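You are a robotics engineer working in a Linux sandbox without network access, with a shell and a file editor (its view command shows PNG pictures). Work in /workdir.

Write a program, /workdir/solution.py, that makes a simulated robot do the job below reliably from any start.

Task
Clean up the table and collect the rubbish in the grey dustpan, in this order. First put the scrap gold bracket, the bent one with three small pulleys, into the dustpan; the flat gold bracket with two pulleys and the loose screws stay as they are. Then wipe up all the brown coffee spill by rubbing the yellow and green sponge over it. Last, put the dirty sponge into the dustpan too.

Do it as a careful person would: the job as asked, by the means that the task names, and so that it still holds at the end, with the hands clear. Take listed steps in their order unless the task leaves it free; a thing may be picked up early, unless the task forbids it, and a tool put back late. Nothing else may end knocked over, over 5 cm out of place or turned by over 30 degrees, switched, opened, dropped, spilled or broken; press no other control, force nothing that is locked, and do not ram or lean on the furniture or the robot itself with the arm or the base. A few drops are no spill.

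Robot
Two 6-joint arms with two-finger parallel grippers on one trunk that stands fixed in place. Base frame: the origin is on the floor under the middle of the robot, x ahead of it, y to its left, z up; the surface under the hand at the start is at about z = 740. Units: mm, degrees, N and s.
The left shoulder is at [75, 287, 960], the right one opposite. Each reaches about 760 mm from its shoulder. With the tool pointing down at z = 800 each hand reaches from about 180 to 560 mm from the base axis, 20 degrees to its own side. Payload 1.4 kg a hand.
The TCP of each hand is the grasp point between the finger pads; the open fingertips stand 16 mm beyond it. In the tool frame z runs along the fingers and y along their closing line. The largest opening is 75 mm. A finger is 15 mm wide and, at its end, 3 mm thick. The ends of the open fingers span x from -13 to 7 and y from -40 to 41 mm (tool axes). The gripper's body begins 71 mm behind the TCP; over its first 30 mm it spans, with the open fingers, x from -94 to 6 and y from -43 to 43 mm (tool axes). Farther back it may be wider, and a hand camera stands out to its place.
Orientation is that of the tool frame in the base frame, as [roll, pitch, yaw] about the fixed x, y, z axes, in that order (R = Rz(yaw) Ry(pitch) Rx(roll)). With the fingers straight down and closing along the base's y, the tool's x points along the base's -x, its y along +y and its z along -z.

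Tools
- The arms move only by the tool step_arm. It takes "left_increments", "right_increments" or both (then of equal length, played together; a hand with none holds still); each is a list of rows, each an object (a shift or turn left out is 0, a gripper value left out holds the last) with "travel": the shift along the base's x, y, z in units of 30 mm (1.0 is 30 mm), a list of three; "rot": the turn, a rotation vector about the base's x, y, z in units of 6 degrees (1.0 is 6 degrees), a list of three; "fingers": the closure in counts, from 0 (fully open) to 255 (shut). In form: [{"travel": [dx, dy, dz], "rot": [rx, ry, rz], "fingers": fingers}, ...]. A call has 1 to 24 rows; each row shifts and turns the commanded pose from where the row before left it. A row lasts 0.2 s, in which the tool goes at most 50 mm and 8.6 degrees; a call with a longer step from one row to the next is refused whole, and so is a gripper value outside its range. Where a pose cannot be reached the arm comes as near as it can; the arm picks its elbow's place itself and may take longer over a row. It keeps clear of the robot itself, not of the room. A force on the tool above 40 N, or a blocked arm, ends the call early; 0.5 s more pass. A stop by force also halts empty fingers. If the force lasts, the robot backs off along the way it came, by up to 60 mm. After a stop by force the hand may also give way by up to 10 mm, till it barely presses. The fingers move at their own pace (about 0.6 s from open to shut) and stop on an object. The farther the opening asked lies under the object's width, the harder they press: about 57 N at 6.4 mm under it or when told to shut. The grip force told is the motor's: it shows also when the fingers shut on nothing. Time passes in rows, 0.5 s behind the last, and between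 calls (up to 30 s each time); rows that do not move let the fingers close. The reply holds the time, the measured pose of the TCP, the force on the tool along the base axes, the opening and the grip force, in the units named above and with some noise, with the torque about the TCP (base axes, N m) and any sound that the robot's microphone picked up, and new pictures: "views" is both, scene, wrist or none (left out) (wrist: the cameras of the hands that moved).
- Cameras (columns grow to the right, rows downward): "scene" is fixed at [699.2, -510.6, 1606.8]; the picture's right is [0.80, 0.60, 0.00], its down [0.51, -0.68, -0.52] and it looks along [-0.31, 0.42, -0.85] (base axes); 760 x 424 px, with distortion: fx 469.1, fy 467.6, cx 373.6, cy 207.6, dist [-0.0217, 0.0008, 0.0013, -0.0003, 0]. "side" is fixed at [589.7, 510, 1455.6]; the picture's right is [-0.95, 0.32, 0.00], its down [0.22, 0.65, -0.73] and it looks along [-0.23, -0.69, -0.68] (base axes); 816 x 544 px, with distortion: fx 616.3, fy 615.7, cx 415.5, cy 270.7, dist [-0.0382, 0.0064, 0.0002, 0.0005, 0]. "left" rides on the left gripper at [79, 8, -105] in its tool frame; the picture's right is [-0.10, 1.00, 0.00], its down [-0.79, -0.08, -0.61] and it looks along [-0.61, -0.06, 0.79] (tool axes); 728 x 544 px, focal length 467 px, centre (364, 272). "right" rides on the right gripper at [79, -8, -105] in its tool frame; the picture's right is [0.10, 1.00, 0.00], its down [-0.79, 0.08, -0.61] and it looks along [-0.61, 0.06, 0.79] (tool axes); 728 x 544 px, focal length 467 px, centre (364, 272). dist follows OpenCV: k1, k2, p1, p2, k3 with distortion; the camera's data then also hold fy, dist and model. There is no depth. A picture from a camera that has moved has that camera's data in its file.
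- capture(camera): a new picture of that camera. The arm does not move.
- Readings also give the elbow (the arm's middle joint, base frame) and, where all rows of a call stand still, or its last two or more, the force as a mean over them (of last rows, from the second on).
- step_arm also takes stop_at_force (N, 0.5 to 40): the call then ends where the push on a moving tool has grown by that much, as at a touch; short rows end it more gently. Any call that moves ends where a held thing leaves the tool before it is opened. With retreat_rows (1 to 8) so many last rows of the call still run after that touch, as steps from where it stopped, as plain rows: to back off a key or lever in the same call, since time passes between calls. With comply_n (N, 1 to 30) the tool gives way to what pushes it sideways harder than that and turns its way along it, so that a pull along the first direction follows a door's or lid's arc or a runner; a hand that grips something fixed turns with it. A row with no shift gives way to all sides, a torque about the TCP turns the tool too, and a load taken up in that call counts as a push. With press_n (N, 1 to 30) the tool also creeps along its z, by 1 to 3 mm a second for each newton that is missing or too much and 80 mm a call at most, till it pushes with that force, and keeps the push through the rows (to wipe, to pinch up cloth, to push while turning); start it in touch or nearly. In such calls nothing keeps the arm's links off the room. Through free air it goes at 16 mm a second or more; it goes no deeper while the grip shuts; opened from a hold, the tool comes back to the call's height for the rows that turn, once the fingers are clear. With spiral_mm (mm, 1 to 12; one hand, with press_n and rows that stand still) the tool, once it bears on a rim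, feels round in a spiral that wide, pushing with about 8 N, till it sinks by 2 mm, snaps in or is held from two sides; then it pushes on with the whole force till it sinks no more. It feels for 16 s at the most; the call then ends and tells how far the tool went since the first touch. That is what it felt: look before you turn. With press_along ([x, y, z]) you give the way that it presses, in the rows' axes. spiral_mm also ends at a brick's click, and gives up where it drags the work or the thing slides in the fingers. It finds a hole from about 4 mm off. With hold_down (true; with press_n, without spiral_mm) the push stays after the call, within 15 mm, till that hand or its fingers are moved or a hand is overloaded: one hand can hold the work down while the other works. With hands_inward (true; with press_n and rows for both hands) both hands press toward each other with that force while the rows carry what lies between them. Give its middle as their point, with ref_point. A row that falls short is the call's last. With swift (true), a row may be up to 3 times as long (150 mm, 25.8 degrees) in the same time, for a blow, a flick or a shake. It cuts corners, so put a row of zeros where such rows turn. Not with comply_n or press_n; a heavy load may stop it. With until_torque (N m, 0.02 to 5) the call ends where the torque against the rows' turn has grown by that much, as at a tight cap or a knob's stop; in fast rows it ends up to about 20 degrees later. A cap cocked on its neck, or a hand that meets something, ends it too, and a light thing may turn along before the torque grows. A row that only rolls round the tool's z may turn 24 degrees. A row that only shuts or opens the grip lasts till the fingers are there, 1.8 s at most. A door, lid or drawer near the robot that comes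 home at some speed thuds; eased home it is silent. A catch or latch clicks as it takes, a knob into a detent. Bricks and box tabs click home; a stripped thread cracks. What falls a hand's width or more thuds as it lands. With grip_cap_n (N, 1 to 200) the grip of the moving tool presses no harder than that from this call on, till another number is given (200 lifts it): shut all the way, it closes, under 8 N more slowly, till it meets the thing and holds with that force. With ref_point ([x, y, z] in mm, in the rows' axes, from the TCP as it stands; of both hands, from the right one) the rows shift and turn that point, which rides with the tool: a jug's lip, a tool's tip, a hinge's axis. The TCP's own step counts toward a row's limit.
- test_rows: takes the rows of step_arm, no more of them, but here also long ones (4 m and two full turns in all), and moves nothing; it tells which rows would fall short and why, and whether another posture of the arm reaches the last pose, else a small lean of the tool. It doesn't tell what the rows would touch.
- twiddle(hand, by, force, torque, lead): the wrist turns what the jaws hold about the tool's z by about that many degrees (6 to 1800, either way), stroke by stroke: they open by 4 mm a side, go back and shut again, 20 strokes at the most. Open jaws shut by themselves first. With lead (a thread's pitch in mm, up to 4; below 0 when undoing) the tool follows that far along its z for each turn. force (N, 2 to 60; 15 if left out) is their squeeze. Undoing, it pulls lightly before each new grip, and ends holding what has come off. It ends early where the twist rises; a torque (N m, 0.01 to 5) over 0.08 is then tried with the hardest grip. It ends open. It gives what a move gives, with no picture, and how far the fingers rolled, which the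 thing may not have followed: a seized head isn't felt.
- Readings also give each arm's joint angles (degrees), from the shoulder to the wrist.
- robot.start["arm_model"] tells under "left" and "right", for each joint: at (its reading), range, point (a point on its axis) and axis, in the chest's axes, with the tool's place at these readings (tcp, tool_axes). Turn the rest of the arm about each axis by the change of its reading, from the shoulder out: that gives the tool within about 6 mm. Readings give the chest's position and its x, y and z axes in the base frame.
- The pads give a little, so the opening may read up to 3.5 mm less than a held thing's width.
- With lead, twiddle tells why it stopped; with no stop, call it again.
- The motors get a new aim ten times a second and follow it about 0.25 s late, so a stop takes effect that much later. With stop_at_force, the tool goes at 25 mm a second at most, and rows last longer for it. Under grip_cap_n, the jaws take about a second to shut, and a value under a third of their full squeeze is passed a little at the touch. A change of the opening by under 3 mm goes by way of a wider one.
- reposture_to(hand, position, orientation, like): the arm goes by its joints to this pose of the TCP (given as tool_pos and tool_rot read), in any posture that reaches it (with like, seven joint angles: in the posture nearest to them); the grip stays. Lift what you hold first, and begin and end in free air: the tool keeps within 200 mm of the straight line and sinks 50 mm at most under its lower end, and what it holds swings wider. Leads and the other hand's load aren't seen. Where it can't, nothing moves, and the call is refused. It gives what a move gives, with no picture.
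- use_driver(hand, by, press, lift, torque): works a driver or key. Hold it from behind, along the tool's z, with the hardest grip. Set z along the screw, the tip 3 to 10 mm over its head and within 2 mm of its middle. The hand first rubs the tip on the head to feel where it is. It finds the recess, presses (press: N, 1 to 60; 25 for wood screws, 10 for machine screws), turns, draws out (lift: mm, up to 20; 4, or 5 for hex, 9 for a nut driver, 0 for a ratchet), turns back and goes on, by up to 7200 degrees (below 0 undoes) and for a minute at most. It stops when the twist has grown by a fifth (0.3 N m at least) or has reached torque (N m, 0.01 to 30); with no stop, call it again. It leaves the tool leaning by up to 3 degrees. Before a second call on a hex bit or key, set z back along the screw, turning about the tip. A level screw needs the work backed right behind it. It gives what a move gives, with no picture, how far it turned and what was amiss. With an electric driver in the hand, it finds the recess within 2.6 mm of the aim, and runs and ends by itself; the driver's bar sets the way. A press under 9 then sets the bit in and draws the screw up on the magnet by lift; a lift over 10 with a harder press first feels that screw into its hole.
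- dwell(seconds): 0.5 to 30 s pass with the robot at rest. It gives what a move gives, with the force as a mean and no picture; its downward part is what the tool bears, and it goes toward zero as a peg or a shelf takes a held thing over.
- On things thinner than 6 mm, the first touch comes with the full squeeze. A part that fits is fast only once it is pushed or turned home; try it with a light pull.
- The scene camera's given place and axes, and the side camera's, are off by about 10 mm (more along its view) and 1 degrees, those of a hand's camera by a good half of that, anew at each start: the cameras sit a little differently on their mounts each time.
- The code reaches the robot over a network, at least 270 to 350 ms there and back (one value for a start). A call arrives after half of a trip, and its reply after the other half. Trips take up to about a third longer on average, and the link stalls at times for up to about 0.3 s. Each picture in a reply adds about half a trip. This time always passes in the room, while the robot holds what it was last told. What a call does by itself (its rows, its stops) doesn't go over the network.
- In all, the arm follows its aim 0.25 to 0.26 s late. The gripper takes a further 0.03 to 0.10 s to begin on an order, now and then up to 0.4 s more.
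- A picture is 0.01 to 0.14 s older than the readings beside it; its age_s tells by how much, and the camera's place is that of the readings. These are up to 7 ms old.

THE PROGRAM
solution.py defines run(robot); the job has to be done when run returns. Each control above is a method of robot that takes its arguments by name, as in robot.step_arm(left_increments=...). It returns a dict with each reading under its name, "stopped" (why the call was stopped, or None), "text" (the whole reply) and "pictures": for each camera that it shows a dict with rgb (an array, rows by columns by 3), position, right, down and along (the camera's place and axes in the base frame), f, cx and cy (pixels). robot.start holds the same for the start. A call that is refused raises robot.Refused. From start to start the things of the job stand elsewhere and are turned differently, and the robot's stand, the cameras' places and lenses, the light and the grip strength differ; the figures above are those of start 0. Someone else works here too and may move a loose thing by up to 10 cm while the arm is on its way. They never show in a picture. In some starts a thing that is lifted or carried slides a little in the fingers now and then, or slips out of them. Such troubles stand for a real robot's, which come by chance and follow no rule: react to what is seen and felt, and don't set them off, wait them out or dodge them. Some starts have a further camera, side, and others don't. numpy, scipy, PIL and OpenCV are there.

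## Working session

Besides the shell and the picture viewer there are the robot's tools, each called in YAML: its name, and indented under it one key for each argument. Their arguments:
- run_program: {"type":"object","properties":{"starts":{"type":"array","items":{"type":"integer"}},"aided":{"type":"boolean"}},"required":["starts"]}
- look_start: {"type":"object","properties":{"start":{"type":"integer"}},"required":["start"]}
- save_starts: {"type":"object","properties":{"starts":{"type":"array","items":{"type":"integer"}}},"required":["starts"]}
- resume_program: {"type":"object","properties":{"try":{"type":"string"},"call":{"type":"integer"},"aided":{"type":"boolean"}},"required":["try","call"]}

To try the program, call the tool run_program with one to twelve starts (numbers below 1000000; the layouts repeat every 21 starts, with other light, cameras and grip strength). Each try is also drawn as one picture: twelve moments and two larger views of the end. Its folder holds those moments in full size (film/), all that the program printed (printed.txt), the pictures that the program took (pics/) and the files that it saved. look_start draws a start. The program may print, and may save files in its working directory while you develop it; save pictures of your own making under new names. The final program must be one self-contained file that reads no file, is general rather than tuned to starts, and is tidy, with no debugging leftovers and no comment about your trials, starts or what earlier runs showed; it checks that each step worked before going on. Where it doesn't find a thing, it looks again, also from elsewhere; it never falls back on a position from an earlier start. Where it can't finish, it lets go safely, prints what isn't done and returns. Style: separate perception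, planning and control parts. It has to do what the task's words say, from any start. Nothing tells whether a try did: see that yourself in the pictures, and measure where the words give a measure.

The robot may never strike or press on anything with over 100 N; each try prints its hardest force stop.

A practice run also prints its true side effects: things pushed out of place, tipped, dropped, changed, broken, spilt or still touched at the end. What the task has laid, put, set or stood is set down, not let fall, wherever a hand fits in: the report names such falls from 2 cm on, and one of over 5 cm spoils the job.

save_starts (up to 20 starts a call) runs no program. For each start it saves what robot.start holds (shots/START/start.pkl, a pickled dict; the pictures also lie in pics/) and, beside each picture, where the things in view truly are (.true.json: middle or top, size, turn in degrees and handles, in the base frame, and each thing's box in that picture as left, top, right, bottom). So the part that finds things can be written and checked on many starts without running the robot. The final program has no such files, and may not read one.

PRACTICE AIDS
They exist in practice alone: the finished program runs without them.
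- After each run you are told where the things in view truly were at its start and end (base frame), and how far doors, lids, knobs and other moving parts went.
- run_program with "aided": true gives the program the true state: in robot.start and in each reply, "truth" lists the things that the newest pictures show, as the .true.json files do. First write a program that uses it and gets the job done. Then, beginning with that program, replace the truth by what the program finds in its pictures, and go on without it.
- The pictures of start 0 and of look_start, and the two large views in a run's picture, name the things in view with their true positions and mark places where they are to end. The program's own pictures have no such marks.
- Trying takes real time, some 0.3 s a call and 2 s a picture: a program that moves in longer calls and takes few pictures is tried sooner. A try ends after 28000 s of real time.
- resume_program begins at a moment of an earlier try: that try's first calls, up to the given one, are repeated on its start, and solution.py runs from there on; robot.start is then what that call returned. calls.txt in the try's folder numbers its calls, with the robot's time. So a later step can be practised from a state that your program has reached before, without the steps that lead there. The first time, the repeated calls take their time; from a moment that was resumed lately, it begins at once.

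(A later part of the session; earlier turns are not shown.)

run_program:
  starts: [1,2,4,5,6,12,13,14,19,20]
  aided: true

```text
start 1: the program crashed; ended at 1 s after 1 calls; force stops 0; side effects: dust sponge was laid on the spill, not wiped over it; picture: runs/013_start1/film.png
truly, at the start (base frame, mm): three pulley bracket middle [673.0, -182.0, 753.0], turned 127.0 degrees; dustpan middle [424.0, -361.0, 772.0], turned 92.0 degrees; sponge middle [360.0, 229.0, 756.0]; dial cord pulley middle [620.0, 122.0, 749.0], turned to -0.0 degrees (shut 0.0, open 360.0)
truly, at the end (base frame, mm): three pulley bracket middle [673.0, -182.0, 753.0], turned 127.0 degrees; dustpan middle [424.0, -361.0, 772.0], turned 92.0 degrees; sponge middle [360.0, 229.0, 756.0]; dial cord pulley middle [620.0, 122.0, 749.0], turned to -0.0 degrees (shut 0.0, open 360.0)
truly, parts that move: dial cord pulley turns from 0 (shut) to 360 (open) degrees: -0 at the start, -0 to -0 on the way, -0 at the end
Traceback (most recent call last):
  File "solution.py", line 1505, in run
    try: _run(_Robot(robot))
         ~~~~^^^^^^^^^^^^^^^
  File "solution.py", line 1438, in run
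    Cleanup(robot).run()
    ~~~~~~~~~~~~~~~~~~^^
  File "solution.py", line 1425, in run
    trouble = self.persist(step)
  File "solution.py", line 1406, in persist
    step()
    ~~~~^^
  File "solution.py", line 1134, in survey
    self.pan = next(self.search(find_dustpans), None)
               ~~~~^^^^^^^^^^^^^^^^^^^^^^^^^^^^^^^^^^
  File "solution.py", line 1098, in <genexpr>
    return (found for view in self.searching_views() for found in find(view))
                                                                  ~~~~^^^^^^
  File "solution.py", line 481, in find_dustpans
    if known:
       ^^^^^
ValueError: The truth value of an array with more than one element is ambiguous. Use a.any() or a.all()

start 2: the program crashed; ended at 1 s after 1 calls; force stops 0; side effects: dust sponge was laid on the spill, not wiped over it; picture: runs/013_start2/film.png
truly, at the start (base frame, mm): three pulley bracket middle [571.0, -28.0, 753.0], turned -148.0 degrees; dustpan middle [421.0, -310.0, 772.0], turned -91.0 degrees; sponge middle [461.0, 239.0, 756.0]; dial cord pulley middle [569.0, -19.0, 756.0], turned to -0.0 degrees (shut 0.0, open 360.0); dial cord pulley middle [576.0, -26.0, 747.0], turned to -0.0 degrees (shut 0.0, open 360.0); dial cord pulley middle [590.0, -18.0, 744.0], turned to 0.0 degrees (shut 0.0, open 360.0); dial cord pulley middle [620.0, 122.0, 749.0], turned to -0.0 degrees (shut 0.0, open 360.0); snapped dial cord middle [647.0, -46.0, 751.0]; 13 mm flat washer middle [623.0, 29.0, 740.0], turned -39.0 degrees; two pulley bracket middle [630.0, 110.0, 746.0], turned -90.0 degrees
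truly, at the end (base frame, mm): three pulley bracket middle [571.0, -28.0, 753.0], turned -148.0 degrees; dustpan middle [421.0, -310.0, 772.0], turned -91.0 degrees; sponge middle [461.0, 239.0, 756.0]; dial cord pulley middle [569.0, -19.0, 756.0], turned to -0.0 degrees (shut 0.0, open 360.0); dial cord pulley middle [576.0, -26.0, 747.0], turned to -0.0 degrees (shut 0.0, open 360.0); dial cord pulley middle [590.0, -18.0, 744.0], turned to 0.0 degrees (shut 0.0, open 360.0); dial cord pulley middle [620.0, 122.0, 749.0], turned to -0.0 degrees (shut 0.0, open 360.0); snapped dial cord middle [647.0, -46.0, 751.0]; 13 mm flat washer middle [623.0, 29.0, 740.0], turned -39.0 degrees; two pulley bracket middle [630.0, 110.0, 746.0], turned -90.0 degrees
truly, parts that move: dial cord pulley turns from 0 (shut) to 360 (open) degrees: -0 at the start, -0 to -0 on the way, -0 at the end; dial cord pulley turns from 0 (shut) to 360 (open) degrees: -0 at the start, -0 to -0 on the way, -0 at the end; dial cord pulley turns from 0 (shut) to 360 (open) degrees: 0 at the start, 0 to 0 on the way, 0 at the end; dial cord pulley turns from 0 (shut) to 360 (open) degrees: -0 at the start, -0 to -0 on the way, -0 at the end
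Traceback (most recent call last):
  File "solution.py", line 1505, in run
    try: _run(_Robot(robot))
         ~~~~^^^^^^^^^^^^^^^
  File "solution.py", line 1438, in run
    Cleanup(robot).run()
    ~~~~~~~~~~~~~~~~~~^^
  File "solution.py", line 1425, in run
    trouble = self.persist(step)
  File "solution.py", line 1406, in persist
    step()
    ~~~~^^
  File "solution.py", line 1134, in survey
    self.pan = next(self.search(find_dustpans), None)
               ~~~~^^^^^^^^^^^^^^^^^^^^^^^^^^^^^^^^^^
  File "solution.py", line 1098, in <genexpr>
    return (found for view in self.searching_views() for found in find(view))
                                                                  ~~~~^^^^^^
  File "solution.py", line 481, in find_dustpans
    if known:
       ^^^^^
ValueError: The truth value of an array with more than one element is ambiguous. Use a.any() or a.all()

start 4: the program crashed; ended at 1 s after 1 calls; force stops 0; side effects: dust sponge was laid on the spill, not wiped over it; picture: runs/013_start4/film.png
truly, at the start (base frame, mm): three pulley bracket middle [671.0, -167.0, 753.0], turned 95.0 degrees; dustpan middle [425.0, -386.0, 772.0], turned 91.0 degrees; sponge middle [406.0, 97.0, 756.0]; sorting tray middle [628.0, -385.0, 750.0], turned -90.0 degrees; dial cord pulley middle [620.0, 72.0, 749.0], turned to -0.0 degrees (shut 0.0, open 360.0); two pulley bracket middle [630.0, 60.0, 746.0], turned -90.0 degrees; snapped dial cord middle [647.0, -96.0, 751.0]; dial cord pulley middle [671.0, -189.0, 744.0], turned to 0.0 degrees (shut 0.0, open 360.0); dial cord pulley middle [680.0, -169.0, 756.0], turned to -0.0 degrees (shut 0.0, open 360.0)
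truly, at the end (base frame, mm): three pulley bracket middle [671.0, -167.0, 753.0], turned 95.0 degrees; dustpan middle [425.0, -386.0, 772.0], turned 91.0 degrees; sponge middle [406.0, 97.0, 756.0]; sorting tray middle [628.0, -385.0, 750.0], turned -90.0 degrees; dial cord pulley middle [620.0, 72.0, 749.0], turned to -0.0 degrees (shut 0.0, open 360.0); two pulley bracket middle [630.0, 60.0, 746.0], turned -90.0 degrees; snapped dial cord middle [647.0, -96.0, 751.0]; dial cord pulley middle [671.0, -189.0, 744.0], turned to 0.0 degrees (shut 0.0, open 360.0); dial cord pulley middle [680.0, -169.0, 756.0], turned to -0.0 degrees (shut 0.0, open 360.0)
truly, parts that move: dial cord pulley turns from 0 (shut) to 360 (open) degrees: -0 at the start, -0 to -0 on the way, -0 at the end; dial cord pulley turns from 0 (shut) to 360 (open) degrees: 0 at the start, 0 to 0 on the way, 0 at the end; dial cord pulley turns from 0 (shut) to 360 (open) degrees: -0 at the start, -0 to -0 on the way, -0 at the end
Traceback (most recent call last):
  File "solution.py", line 1505, in run
    try: _run(_Robot(robot))
         ~~~~^^^^^^^^^^^^^^^
  File "solution.py", line 1438, in run
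    Cleanup(robot).run()
    ~~~~~~~~~~~~~~~~~~^^
  File "solution.py", line 1425, in run
    trouble = self.persist(step)
  File "solution.py", line 1406, in persist
    step()
    ~~~~^^
  File "solution.py", line 1134, in survey
    self.pan = next(self.search(find_dustpans), None)
               ~~~~^^^^^^^^^^^^^^^^^^^^^^^^^^^^^^^^^^
  File "solution.py", line 1098, in <genexpr>
    return (found for view in self.searching_views() for found in find(view))
                                                                  ~~~~^^^^^^
  File "solution.py", line 481, in find_dustpans
    if known:
       ^^^^^
ValueError: The truth value of an array with more than one element is ambiguous. Use a.any() or a.all()

start 5: the program crashed; ended at 1 s after 1 calls; force stops 0; side effects: dust sponge was laid on the spill, not wiped over it; picture: runs/013_start5/film.png
truly, at the start (base frame, mm): three pulley bracket middle [639.0, -215.0, 753.0], turned 104.0 degrees; dustpan middle [395.0, -282.0, 772.0], turned -90.0 degrees; sponge middle [344.0, 88.0, 756.0]; 7 mm pan head screw middle [542.0, -23.0, 742.0], turned -39.0 degrees; 7 mm pan head screw middle [549.0, 3.0, 742.0], turned 179.0 degrees; 8 mm pan head screw middle [556.0, 3.0, 746.0], turned 52.0 degrees; dial cord pulley middle [570.0, 72.0, 749.0], turned to -0.0 degrees (shut 0.0, open 360.0); two pulley bracket middle [580.0, 60.0, 746.0], turned -90.0 degrees; 13 mm flat washer middle [573.0, -21.0, 740.0], turned -39.0 degrees; dial pointer carriage middle [588.0, 29.0, 747.0], turned -86.0 degrees; dial cord pulley middle [599.0, 51.0, 749.0], turned to -0.0 degrees (shut 0.0, open 360.0); sorting tray middle [578.0, -385.0, 750.0], turned -90.0 degrees; 12.8 mm crowned washer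 middle [611.0, -2.0, 740.0], turned -73.0 degrees; snapped dial cord middle [597.0, -96.0, 751.0]; 12.8 mm crowned washer middle [614.0, -54.0, 740.0], turned -56.0 degrees; dial cord spring middle [614.0, -77.0, 742.0], turned -19.0 degrees
truly, at the end (base frame, mm): three pulley bracket middle [639.0, -215.0, 753.0], turned 104.0 degrees; dustpan middle [395.0, -282.0, 772.0], turned -90.0 degrees; sponge middle [344.0, 88.0, 756.0]; 7 mm pan head screw middle [542.0, -23.0, 742.0], turned -39.0 degrees; 7 mm pan head screw middle [549.0, 3.0, 742.0], turned 179.0 degrees; 8 mm pan head screw middle [556.0, 3.0, 746.0], turned 52.0 degrees; 12.2 mm crowned washer middle [557.0, 2.0, 743.0], turned -19.0 degrees; dial cord pulley middle [570.0, 72.0, 749.0], turned to -0.0 degrees (shut 0.0, open 360.0); two pulley bracket middle [580.0, 60.0, 746.0], turned -90.0 degrees; 13 mm flat washer middle [573.0, -21.0, 740.0], turned -39.0 degrees; dial pointer carriage middle [588.0, 29.0, 747.0], turned -86.0 degrees; dial cord pulley middle [599.0, 51.0, 749.0], turned to -0.0 degrees (shut 0.0, open 360.0); sorting tray middle [578.0, -385.0, 750.0], turned -90.0 degrees; 12.8 mm crowned washer middle [611.0, -2.0, 740.0], turned -73.0 degrees; snapped dial cord middle [597.0, -96.0, 751.0]; 12.8 mm crowned washer middle [614.0, -54.0, 740.0], turned -56.0 degrees
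truly, parts that move: dial cord pulley turns from 0 (shut) to 360 (open) degrees: -0 at the start, -0 to -0 on the way, -0 at the end; dial cord pulley turns from 0 (shut) to 360 (open) degrees: -0 at the start, -0 to -0 on the way, -0 at the end
Traceback (most recent call last):
  File "solution.py", line 1505, in run
    try: _run(_Robot(robot))
         ~~~~^^^^^^^^^^^^^^^
  File "solution.py", line 1438, in run
    Cleanup(robot).run()
    ~~~~~~~~~~~~~~~~~~^^
  File "solution.py", line 1425, in run
    trouble = self.persist(step)
  File "solution.py", line 1406, in persist
    step()
    ~~~~^^
  File "solution.py", line 1134, in survey
    self.pan = next(self.search(find_dustpans), None)
               ~~~~^^^^^^^^^^^^^^^^^^^^^^^^^^^^^^^^^^
  File "solution.py", line 1098, in <genexpr>
    return (found for view in self.searching_views() for found in find(view))
                                                                  ~~~~^^^^^^
  File "solution.py", line 481, in find_dustpans
    if known:
       ^^^^^
ValueError: The truth value of an array with more than one element is ambiguous. Use a.any() or a.all()

start 6: the program crashed; ended at 1 s after 1 calls; force stops 0; side effects: dust sponge was laid on the spill, not wiped over it; picture: runs/013_start6/film.png
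truly, at the start (base frame, mm): three pulley bracket middle [610.0, -187.0, 753.0], turned 60.0 degrees; dustpan middle [395.0, -282.0, 772.0], turned -90.0 degrees; sponge middle [354.0, 248.0, 756.0]; dial cord pulley middle [598.0, -205.0, 744.0], turned to 0.0 degrees (shut 0.0, open 360.0); dial cord pulley middle [616.0, -194.0, 756.0], turned to -0.0 degrees (shut 0.0, open 360.0); sorting tray middle [578.0, -385.0, 750.0], turned -90.0 degrees; dial cord pulley middle [570.0, 72.0, 749.0], turned to -0.0 degrees (shut 0.0, open 360.0); 8 mm pan head screw middle [556.0, 3.0, 746.0], turned 52.0 degrees; 12.2 mm crowned washer middle [557.0, 2.0, 743.0], turned -19.0 degrees; snapped dial cord middle [597.0, -96.0, 751.0]; two pulley bracket middle [580.0, 60.0, 746.0], turned -90.0 degrees; dial pointer carriage middle [588.0, 29.0, 747.0], turned -86.0 degrees; dial cord pulley middle [599.0, 51.0, 749.0], turned to -0.0 degrees (shut 0.0, open 360.0); dial cord spring middle [614.0, -77.0, 742.0], turned -19.0 degrees; 12.8 mm crowned washer middle [614.0, -54.0, 740.0], turned -56.0 degrees; snapped dial cord middle [650.0, -98.0, 748.0]
truly, at the end (base frame, mm): three pulley bracket middle [610.0, -187.0, 753.0], turned 60.0 degrees; dustpan middle [395.0, -282.0, 772.0], turned -90.0 degrees; sponge middle [354.0, 248.0, 756.0]; dial cord pulley middle [598.0, -205.0, 744.0], turned to 0.0 degrees (shut 0.0, open 360.0); dial cord pulley middle [616.0, -194.0, 756.0], turned to -0.0 degrees (shut 0.0, open 360.0); sorting tray middle [578.0, -385.0, 750.0], turned -90.0 degrees; dial cord pulley middle [570.0, 72.0, 749.0], turned to -0.0 degrees (shut 0.0, open 360.0); 8 mm pan head screw middle [556.0, 3.0, 746.0], turned 52.0 degrees; 12.2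 mm crowned washer middle [557.0, 2.0, 743.0], turned -19.0 degrees; snapped dial cord middle [597.0, -96.0, 751.0]; two pulley bracket middle [580.0, 60.0, 746.0], turned -90.0 degrees; dial pointer carriage middle [588.0, 29.0, 747.0], turned -86.0 degrees; dial cord pulley middle [599.0, 51.0, 749.0], turned to -0.0 degrees (shut 0.0, open 360.0); dial cord spring middle [614.0, -77.0, 742.0], turned -19.0 degrees; 12.8 mm crowned washer middle [614.0, -54.0, 740.0], turned -56.0 degrees; snapped dial cord middle [650.0, -98.0, 748.0]
truly, parts that move: dial cord pulley turns from 0 (shut) to 360 (open) degrees: 0 at the start, 0 to 0 on the way, 0 at the end; dial cord pulley turns from 0 (shut) to 360 (open) degrees: -0 at the start, -0 to -0 on the way, -0 at the end; dial cord pulley turns from 0 (shut) to 360 (open) degrees: -0 at the start, -0 to -0 on the way, -0 at the end; dial cord pulley turns from 0 (shut) to 360 (open) degrees: -0 at the start, -0 to -0 on the way, -0 at the end
Traceback (most recent call last):
  File "solution.py", line 1505, in run
    try: _run(_Robot(robot))
         ~~~~^^^^^^^^^^^^^^^
  File "solution.py", line 1438, in run
    Cleanup(robot).run()
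    ~~~~~~~~~~~~~~~~~~^^
  File "solution.py", line 1425, in run
    trouble = self.persist(step)
  File "solution.py", line 1406, in persist
    step()
    ~~~~^^
  File "solution.py", line 1134, in survey
    self.pan = next(self.search(find_dustpans), None)
               ~~~~^^^^^^^^^^^^^^^^^^^^^^^^^^^^^^^^^^
  File "solution.py", line 1098, in <genexpr>
    return (found for view in self.searching_views() for found in find(view))
                                                                  ~~~~^^^^^^
  File "solution.py", line 481, in find_dustpans
    if known:
       ^^^^^
ValueError: The truth value of an array with more than one element is ambiguous. Use a.any() or a.all()

start 12: the program crashed; ended at 1 s after 1 calls; force stops 0; side effects: dust sponge was laid on the spill, not wiped over it; picture: runs/013_start12/film.png
truly, at the start (base frame, mm): three pulley bracket middle [613.0, -81.0, 753.0], turned -81.0 degrees; dustpan middle [409.0, -422.0, 772.0], turned 89.0 degrees; sponge middle [468.0, 269.0, 756.0]; dial cord pulley middle [620.0, 172.0, 749.0], turned to -0.0 degrees (shut 0.0, open 360.0); dial cord pulley middle [604.0, -79.0, 756.0], turned to -0.0 degrees (shut 0.0, open 360.0); two pulley bracket middle [630.0, 160.0, 746.0], turned -90.0 degrees; dial pointer carriage middle [638.0, 129.0, 747.0], turned -86.0 degrees; dial cord pulley middle [650.0, 151.0, 749.0], turned to -0.0 degrees (shut 0.0, open 360.0); dial cord pulley middle [611.0, -60.0, 744.0], turned to 0.0 degrees (shut 0.0, open 360.0); snapped dial cord middle [647.0, 4.0, 751.0]; 12.8 mm crowned washer middle [661.0, 98.0, 740.0], turned -73.0 degrees; sorting tray middle [628.0, -285.0, 750.0], turned -90.0 degrees; 12.8 mm crowned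 washer middle [664.0, 46.0, 740.0], turned -56.0 degrees
truly, at the end (base frame, mm): three pulley bracket middle [613.0, -81.0, 753.0], turned -81.0 degrees; dustpan middle [409.0, -422.0, 772.0], turned 89.0 degrees; sponge middle [468.0, 269.0, 756.0]; dial cord pulley middle [620.0, 172.0, 749.0], turned to -0.0 degrees (shut 0.0, open 360.0); dial cord pulley middle [604.0, -79.0, 756.0], turned to -0.0 degrees (shut 0.0, open 360.0); two pulley bracket middle [630.0, 160.0, 746.0], turned -90.0 degrees; dial pointer carriage middle [638.0, 129.0, 747.0], turned -86.0 degrees; dial cord pulley middle [650.0, 151.0, 749.0], turned to -0.0 degrees (shut 0.0, open 360.0); dial cord pulley middle [611.0, -60.0, 744.0], turned to 0.0 degrees (shut 0.0, open 360.0); snapped dial cord middle [647.0, 4.0, 751.0]; 12.8 mm crowned washer middle [661.0, 98.0, 740.0], turned -73.0 degrees; sorting tray middle [628.0, -285.0, 750.0], turned -90.0 degrees; 12.8 mm crowned washer middle [664.0, 46.0, 740.0], turned -56.0 degrees
truly, parts that move: dial cord pulley turns from 0 (shut) to 360 (open) degrees: -0 at the start, -0 to -0 on the way, -0 at the end; dial cord pulley turns from 0 (shut) to 360 (open) degrees: -0 at the start, -0 to -0 on the way, -0 at the end; dial cord pulley turns from 0 (shut) to 360 (open) degrees: -0 at the start, -0 to -0 on the way, -0 at the end; dial cord pulley turns from 0 (shut) to 360 (open) degrees: 0 at the start, 0 to 0 on the way, 0 at the end
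Traceback (most recent call last):
  File "solution.py", line 1505, in run
    try: _run(_Robot(robot))
         ~~~~^^^^^^^^^^^^^^^
  File "solution.py", line 1438, in run
    Cleanup(robot).run()
    ~~~~~~~~~~~~~~~~~~^^
  File "solution.py", line 1425, in run
    trouble = self.persist(step)
  File "solution.py", line 1406, in persist
    step()
    ~~~~^^
  File "solution.py", line 1134, in survey
    self.pan = next(self.search(find_dustpans), None)
               ~~~~^^^^^^^^^^^^^^^^^^^^^^^^^^^^^^^^^^
  File "solution.py", line 1098, in <genexpr>
    return (found for view in self.searching_views() for found in find(view))
                                                                  ~~~~^^^^^^
  File "solution.py", line 481, in find_dustpans
    if known:
       ^^^^^
ValueError: The truth value of an array with more than one element is ambiguous. Use a.any() or a.all()

start 13: the program crashed; ended at 0 s after 1 calls; force stops 0; side effects: dust sponge was laid on the spill, not wiped over it; picture: runs/013_start13/film.png
truly, at the start (base frame, mm): three pulley bracket middle [604.0, -140.0, 753.0], turned 94.0 degrees; dustpan middle [445.0, -232.0, 772.0], turned -90.0 degrees; sponge middle [428.0, 301.0, 756.0]; 7 mm pan head screw middle [592.0, 27.0, 742.0], turned -39.0 degrees; 8 mm pan head screw middle [606.0, 53.0, 746.0], turned 52.0 degrees; 12.2 mm crowned washer middle [607.0, 52.0, 743.0], turned -19.0 degrees; 7 mm pan head screw middle [604.0, 37.0, 742.0], turned 114.0 degrees; 6 mm pan head screw middle [612.0, 30.0, 742.0], turned -112.0 degrees; dial cord pulley middle [620.0, 122.0, 749.0], turned to -0.0 degrees (shut 0.0, open 360.0); 6 mm pan head screw middle [617.0, 31.0, 742.0], turned 79.0 degrees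; 5 mm pan head screw middle [622.0, 68.0, 742.0], turned 88.0 degrees; 6 mm pan head screw middle [623.0, 62.0, 742.0], turned 42.0 degrees; two pulley bracket middle [629.0, 110.0, 746.0], turned -90.0 degrees; 13 mm flat washer middle [623.0, 29.0, 740.0], turned -39.0 degrees
truly, at the end (base frame, mm): three pulley bracket middle [604.0, -140.0, 753.0], turned 94.0 degrees; dustpan middle [445.0, -232.0, 772.0], turned -90.0 degrees; sponge middle [428.0, 301.0, 756.0]; 7 mm pan head screw middle [592.0, 27.0, 742.0], turned -39.0 degrees; 8 mm pan head screw middle [606.0, 53.0, 746.0], turned 52.0 degrees; 12.2 mm crowned washer middle [607.0, 52.0, 743.0], turned -19.0 degrees; 7 mm pan head screw middle [604.0, 37.0, 742.0], turned 114.0 degrees; 6 mm pan head screw middle [612.0, 30.0, 742.0], turned -112.0 degrees; dial cord pulley middle [620.0, 122.0, 749.0], turned to -0.0 degrees (shut 0.0, open 360.0); 6 mm pan head screw middle [617.0, 31.0, 742.0], turned 79.0 degrees; 5 mm pan head screw middle [622.0, 68.0, 742.0], turned 88.0 degrees; 6 mm pan head screw middle [623.0, 62.0, 742.0], turned 42.0 degrees; two pulley bracket middle [629.0, 110.0, 746.0], turned -90.0 degrees; 13 mm flat washer middle [623.0, 29.0, 740.0], turned -39.0 degrees
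truly, parts that move: dial cord pulley turns from 0 (shut) to 360 (open) degrees: -0 at the start, -0 to -0 on the way, -0 at the end
Traceback (most recent call last):
  File "solution.py", line 1505, in run
    try: _run(_Robot(robot))
         ~~~~^^^^^^^^^^^^^^^
  File "solution.py", line 1438, in run
    Cleanup(robot).run()
    ~~~~~~~~~~~~~~~~~~^^
  File "solution.py", line 1425, in run
    trouble = self.persist(step)
  File "solution.py", line 1406, in persist
    step()
    ~~~~^^
  File "solution.py", line 1134, in survey
    self.pan = next(self.search(find_dustpans), None)
               ~~~~^^^^^^^^^^^^^^^^^^^^^^^^^^^^^^^^^^
  File "solution.py", line 1098, in <genexpr>
    return (found for view in self.searching_views() for found in find(view))
                                                                  ~~~~^^^^^^
  File "solution.py", line 481, in find_dustpans
    if known:
       ^^^^^
ValueError: The truth value of an array with more than one element is ambiguous. Use a.any() or a.all()

start 14: the program crashed; ended at 0 s after 1 calls; force stops 0; side effects: dust sponge was laid on the spill, not wiped over it; picture: runs/013_start14/film.png
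truly, at the start (base frame, mm): three pulley bracket middle [614.0, -187.0, 753.0], turned -80.0 degrees; dustpan middle [445.0, -282.0, 772.0], turned -90.0 degrees; sponge middle [467.0, 212.0, 756.0]; dial cord pulley middle [620.0, 72.0, 749.0], turned to -0.0 degrees (shut 0.0, open 360.0); dial cord pulley middle [605.0, -186.0, 756.0], turned to -0.0 degrees (shut 0.0, open 360.0); two pulley bracket middle [630.0, 60.0, 746.0], turned -90.0 degrees
truly, at the end (base frame, mm): three pulley bracket middle [614.0, -187.0, 753.0], turned -80.0 degrees; dustpan middle [445.0, -282.0, 772.0], turned -90.0 degrees; sponge middle [467.0, 212.0, 756.0]; dial cord pulley middle [620.0, 72.0, 749.0], turned to -0.0 degrees (shut 0.0, open 360.0); dial cord pulley middle [605.0, -186.0, 756.0], turned to -0.0 degrees (shut 0.0, open 360.0); two pulley bracket middle [630.0, 60.0, 746.0], turned -90.0 degrees
truly, parts that move: dial cord pulley turns from 0 (shut) to 360 (open) degrees: -0 at the start, -0 to -0 on the way, -0 at the end; dial cord pulley turns from 0 (shut) to 360 (open) degrees: -0 at the start, -0 to -0 on the way, -0 at the end
Traceback (most recent call last):
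  File "solution.py", line 1505, in run
    try: _run(_Robot(robot))
         ~~~~^^^^^^^^^^^^^^^
  File "solution.py", line 1438, in run
    Cleanup(robot).run()
    ~~~~~~~~~~~~~~~~~~^^
  File "solution.py", line 1425, in run
    trouble = self.persist(step)
  File "solution.py", line 1406, in persist
    step()
    ~~~~^^
  File "solution.py", line 1134, in survey
    self.pan = next(self.search(find_dustpans), None)
               ~~~~^^^^^^^^^^^^^^^^^^^^^^^^^^^^^^^^^^
  File "solution.py", line 1098, in <genexpr>
    return (found for view in self.searching_views() for found in find(view))
                                                                  ~~~~^^^^^^
  File "solution.py", line 481, in find_dustpans
    if known:
       ^^^^^
ValueError: The truth value of an array with more than one element is ambiguous. Use a.any() or a.all()

start 19: the program crashed; ended at 1 s after 1 calls; force stops 0; side effects: dust sponge was laid on the spill, not wiped over it; picture: runs/013_start19/film.png
truly, at the start (base frame, mm): three pulley bracket middle [602.0, -179.0, 753.0], turned 77.0 degrees; dustpan middle [395.0, -232.0, 772.0], turned -90.0 degrees; sponge middle [346.0, 137.0, 756.0]; 12.2 mm crowned washer middle [557.0, 52.0, 743.0], turned -19.0 degrees; dial cord pulley middle [570.0, 122.0, 749.0], turned to -0.0 degrees (shut 0.0, open 360.0); 13 mm flat washer middle [573.0, 29.0, 740.0], turned -39.0 degrees; two pulley bracket middle [580.0, 110.0, 746.0], turned -90.0 degrees; dial pointer carriage middle [588.0, 79.0, 747.0], turned -86.0 degrees; dial cord pulley middle [596.0, -200.0, 744.0], turned to 0.0 degrees (shut 0.0, open 360.0); dial cord pulley middle [600.0, 101.0, 749.0], turned to -0.0 degrees (shut 0.0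, open 360.0); dial cord pulley middle [609.0, -184.0, 756.0], turned to -0.0 degrees (shut 0.0, open 360.0); snapped dial cord middle [597.0, -46.0, 751.0]; sorting tray middle [578.0, -335.0, 750.0], turned -90.0 degrees; 12.8 mm crowned washer middle [611.0, 48.0, 740.0], turned -73.0 degrees; 12.8 mm crowned washer middle [614.0, -4.0, 740.0], turned -56.0 degrees; dial cord spring middle [614.0, -27.0, 742.0], turned -19.0 degrees
truly, at the end (base frame, mm): three pulley bracket middle [602.0, -179.0, 753.0], turned 77.0 degrees; dustpan middle [395.0, -232.0, 772.0], turned -90.0 degrees; sponge middle [346.0, 137.0, 756.0]; 12.2 mm crowned washer middle [557.0, 52.0, 743.0], turned -19.0 degrees; dial cord pulley middle [570.0, 122.0, 749.0], turned to -0.0 degrees (shut 0.0, open 360.0); 13 mm flat washer middle [573.0, 29.0, 740.0], turned -39.0 degrees; two pulley bracket middle [580.0, 110.0, 746.0], turned -90.0 degrees; dial pointer carriage middle [588.0, 79.0, 747.0], turned -86.0 degrees; dial cord pulley middle [596.0, -200.0, 744.0], turned to 0.0 degrees (shut 0.0, open 360.0); dial cord pulley middle [600.0, 101.0, 749.0], turned to -0.0 degrees (shut 0.0, open 360.0); dial cord pulley middle [609.0, -184.0, 756.0], turned to -0.0 degrees (shut 0.0, open 360.0); snapped dial cord middle [597.0, -46.0, 751.0]; sorting tray middle [578.0, -335.0, 750.0], turned -90.0 degrees; 12.8 mm crowned washer middle [611.0, 48.0, 740.0], turned -73.0 degrees; 12.8 mm crowned washer middle [614.0, -4.0, 740.0], turned -56.0 degrees; dial cord spring middle [614.0, -27.0, 742.0], turned -19.0 degrees
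truly, parts that move: dial cord pulley turns from 0 (shut) to 360 (open) degrees: -0 at the start, -0 to -0 on the way, -0 at the end; dial cord pulley turns from 0 (shut) to 360 (open) degrees: 0 at the start, 0 to 0 on the way, 0 at the end; dial cord pulley turns from 0 (shut) to 360 (open) degrees: -0 at the start, -0 to -0 on the way, -0 at the end; dial cord pulley turns from 0 (shut) to 360 (open) degrees: -0 at the start, -0 to -0 on the way, -0 at the end
Traceback (most recent call last):
  File "solution.py", line 1505, in run
    try: _run(_Robot(robot))
         ~~~~^^^^^^^^^^^^^^^
  File "solution.py", line 1438, in run
    Cleanup(robot).run()
    ~~~~~~~~~~~~~~~~~~^^
  File "solution.py", line 1425, in run
    trouble = self.persist(step)
  File "solution.py", line 1406, in persist
    step()
    ~~~~^^
  File "solution.py", line 1134, in survey
    self.pan = next(self.search(find_dustpans), None)
               ~~~~^^^^^^^^^^^^^^^^^^^^^^^^^^^^^^^^^^
  File "solution.py", line 1098, in <genexpr>
    return (found for view in self.searching_views() for found in find(view))
                                                                  ~~~~^^^^^^
  File "solution.py", line 481, in find_dustpans
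    if known:
       ^^^^^
ValueError: The truth value of an array with more than one element is ambiguous. Use a.any() or a.all()

start 20: the program crashed; ended at 1 s after 1 calls; force stops 0; side effects: dust sponge was laid on the spill, not wiped over it; picture: runs/013_start20/film.png
truly, at the start (base frame, mm): three pulley bracket middle [660.0, -177.0, 753.0], turned 29.0 degrees; dustpan middle [426.0, -257.0, 772.0], turned -83.0 degrees; sponge middle [484.0, 272.0, 756.0]; dial cord pulley middle [640.0, -186.0, 744.0], turned to 0.0 degrees (shut 0.0, open 360.0); dial cord pulley middle [661.0, -186.0, 756.0], turned to -0.0 degrees (shut 0.0, open 360.0); snapped dial cord middle [647.0, -46.0, 751.0]
truly, at the end (base frame, mm): three pulley bracket middle [660.0, -177.0, 753.0], turned 29.0 degrees; dustpan middle [426.0, -257.0, 772.0], turned -83.0 degrees; sponge middle [484.0, 272.0, 756.0]; dial cord pulley middle [640.0, -186.0, 744.0], turned to 0.0 degrees (shut 0.0, open 360.0); dial cord pulley middle [661.0, -186.0, 756.0], turned to -0.0 degrees (shut 0.0, open 360.0); snapped dial cord middle [647.0, -46.0, 751.0]
truly, parts that move: dial cord pulley turns from 0 (shut) to 360 (open) degrees: 0 at the start, 0 to 0 on the way, 0 at the end; dial cord pulley turns from 0 (shut) to 360 (open) degrees: -0 at the start, -0 to -0 on the way, -0 at the end
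Traceback (most recent call last):
  File "solution.py", line 1505, in run
    try: _run(_Robot(robot))
         ~~~~^^^^^^^^^^^^^^^
  File "solution.py", line 1438, in run
    Cleanup(robot).run()
    ~~~~~~~~~~~~~~~~~~^^
  File "solution.py", line 1425, in run
    trouble = self.persist(step)
  File "solution.py", line 1406, in persist
    step()
    ~~~~^^
  File "solution.py", line 1134, in survey
    self.pan = next(self.search(find_dustpans), None)
               ~~~~^^^^^^^^^^^^^^^^^^^^^^^^^^^^^^^^^^
  File "solution.py", line 1098, in <genexpr>
    return (found for view in self.searching_views() for found in find(view))
                                                                  ~~~~^^^^^^
  File "solution.py", line 481, in find_dustpans
    if known:
       ^^^^^
ValueError: The truth value of an array with more than one element is ambiguous. Use a.any() or a.all()
```

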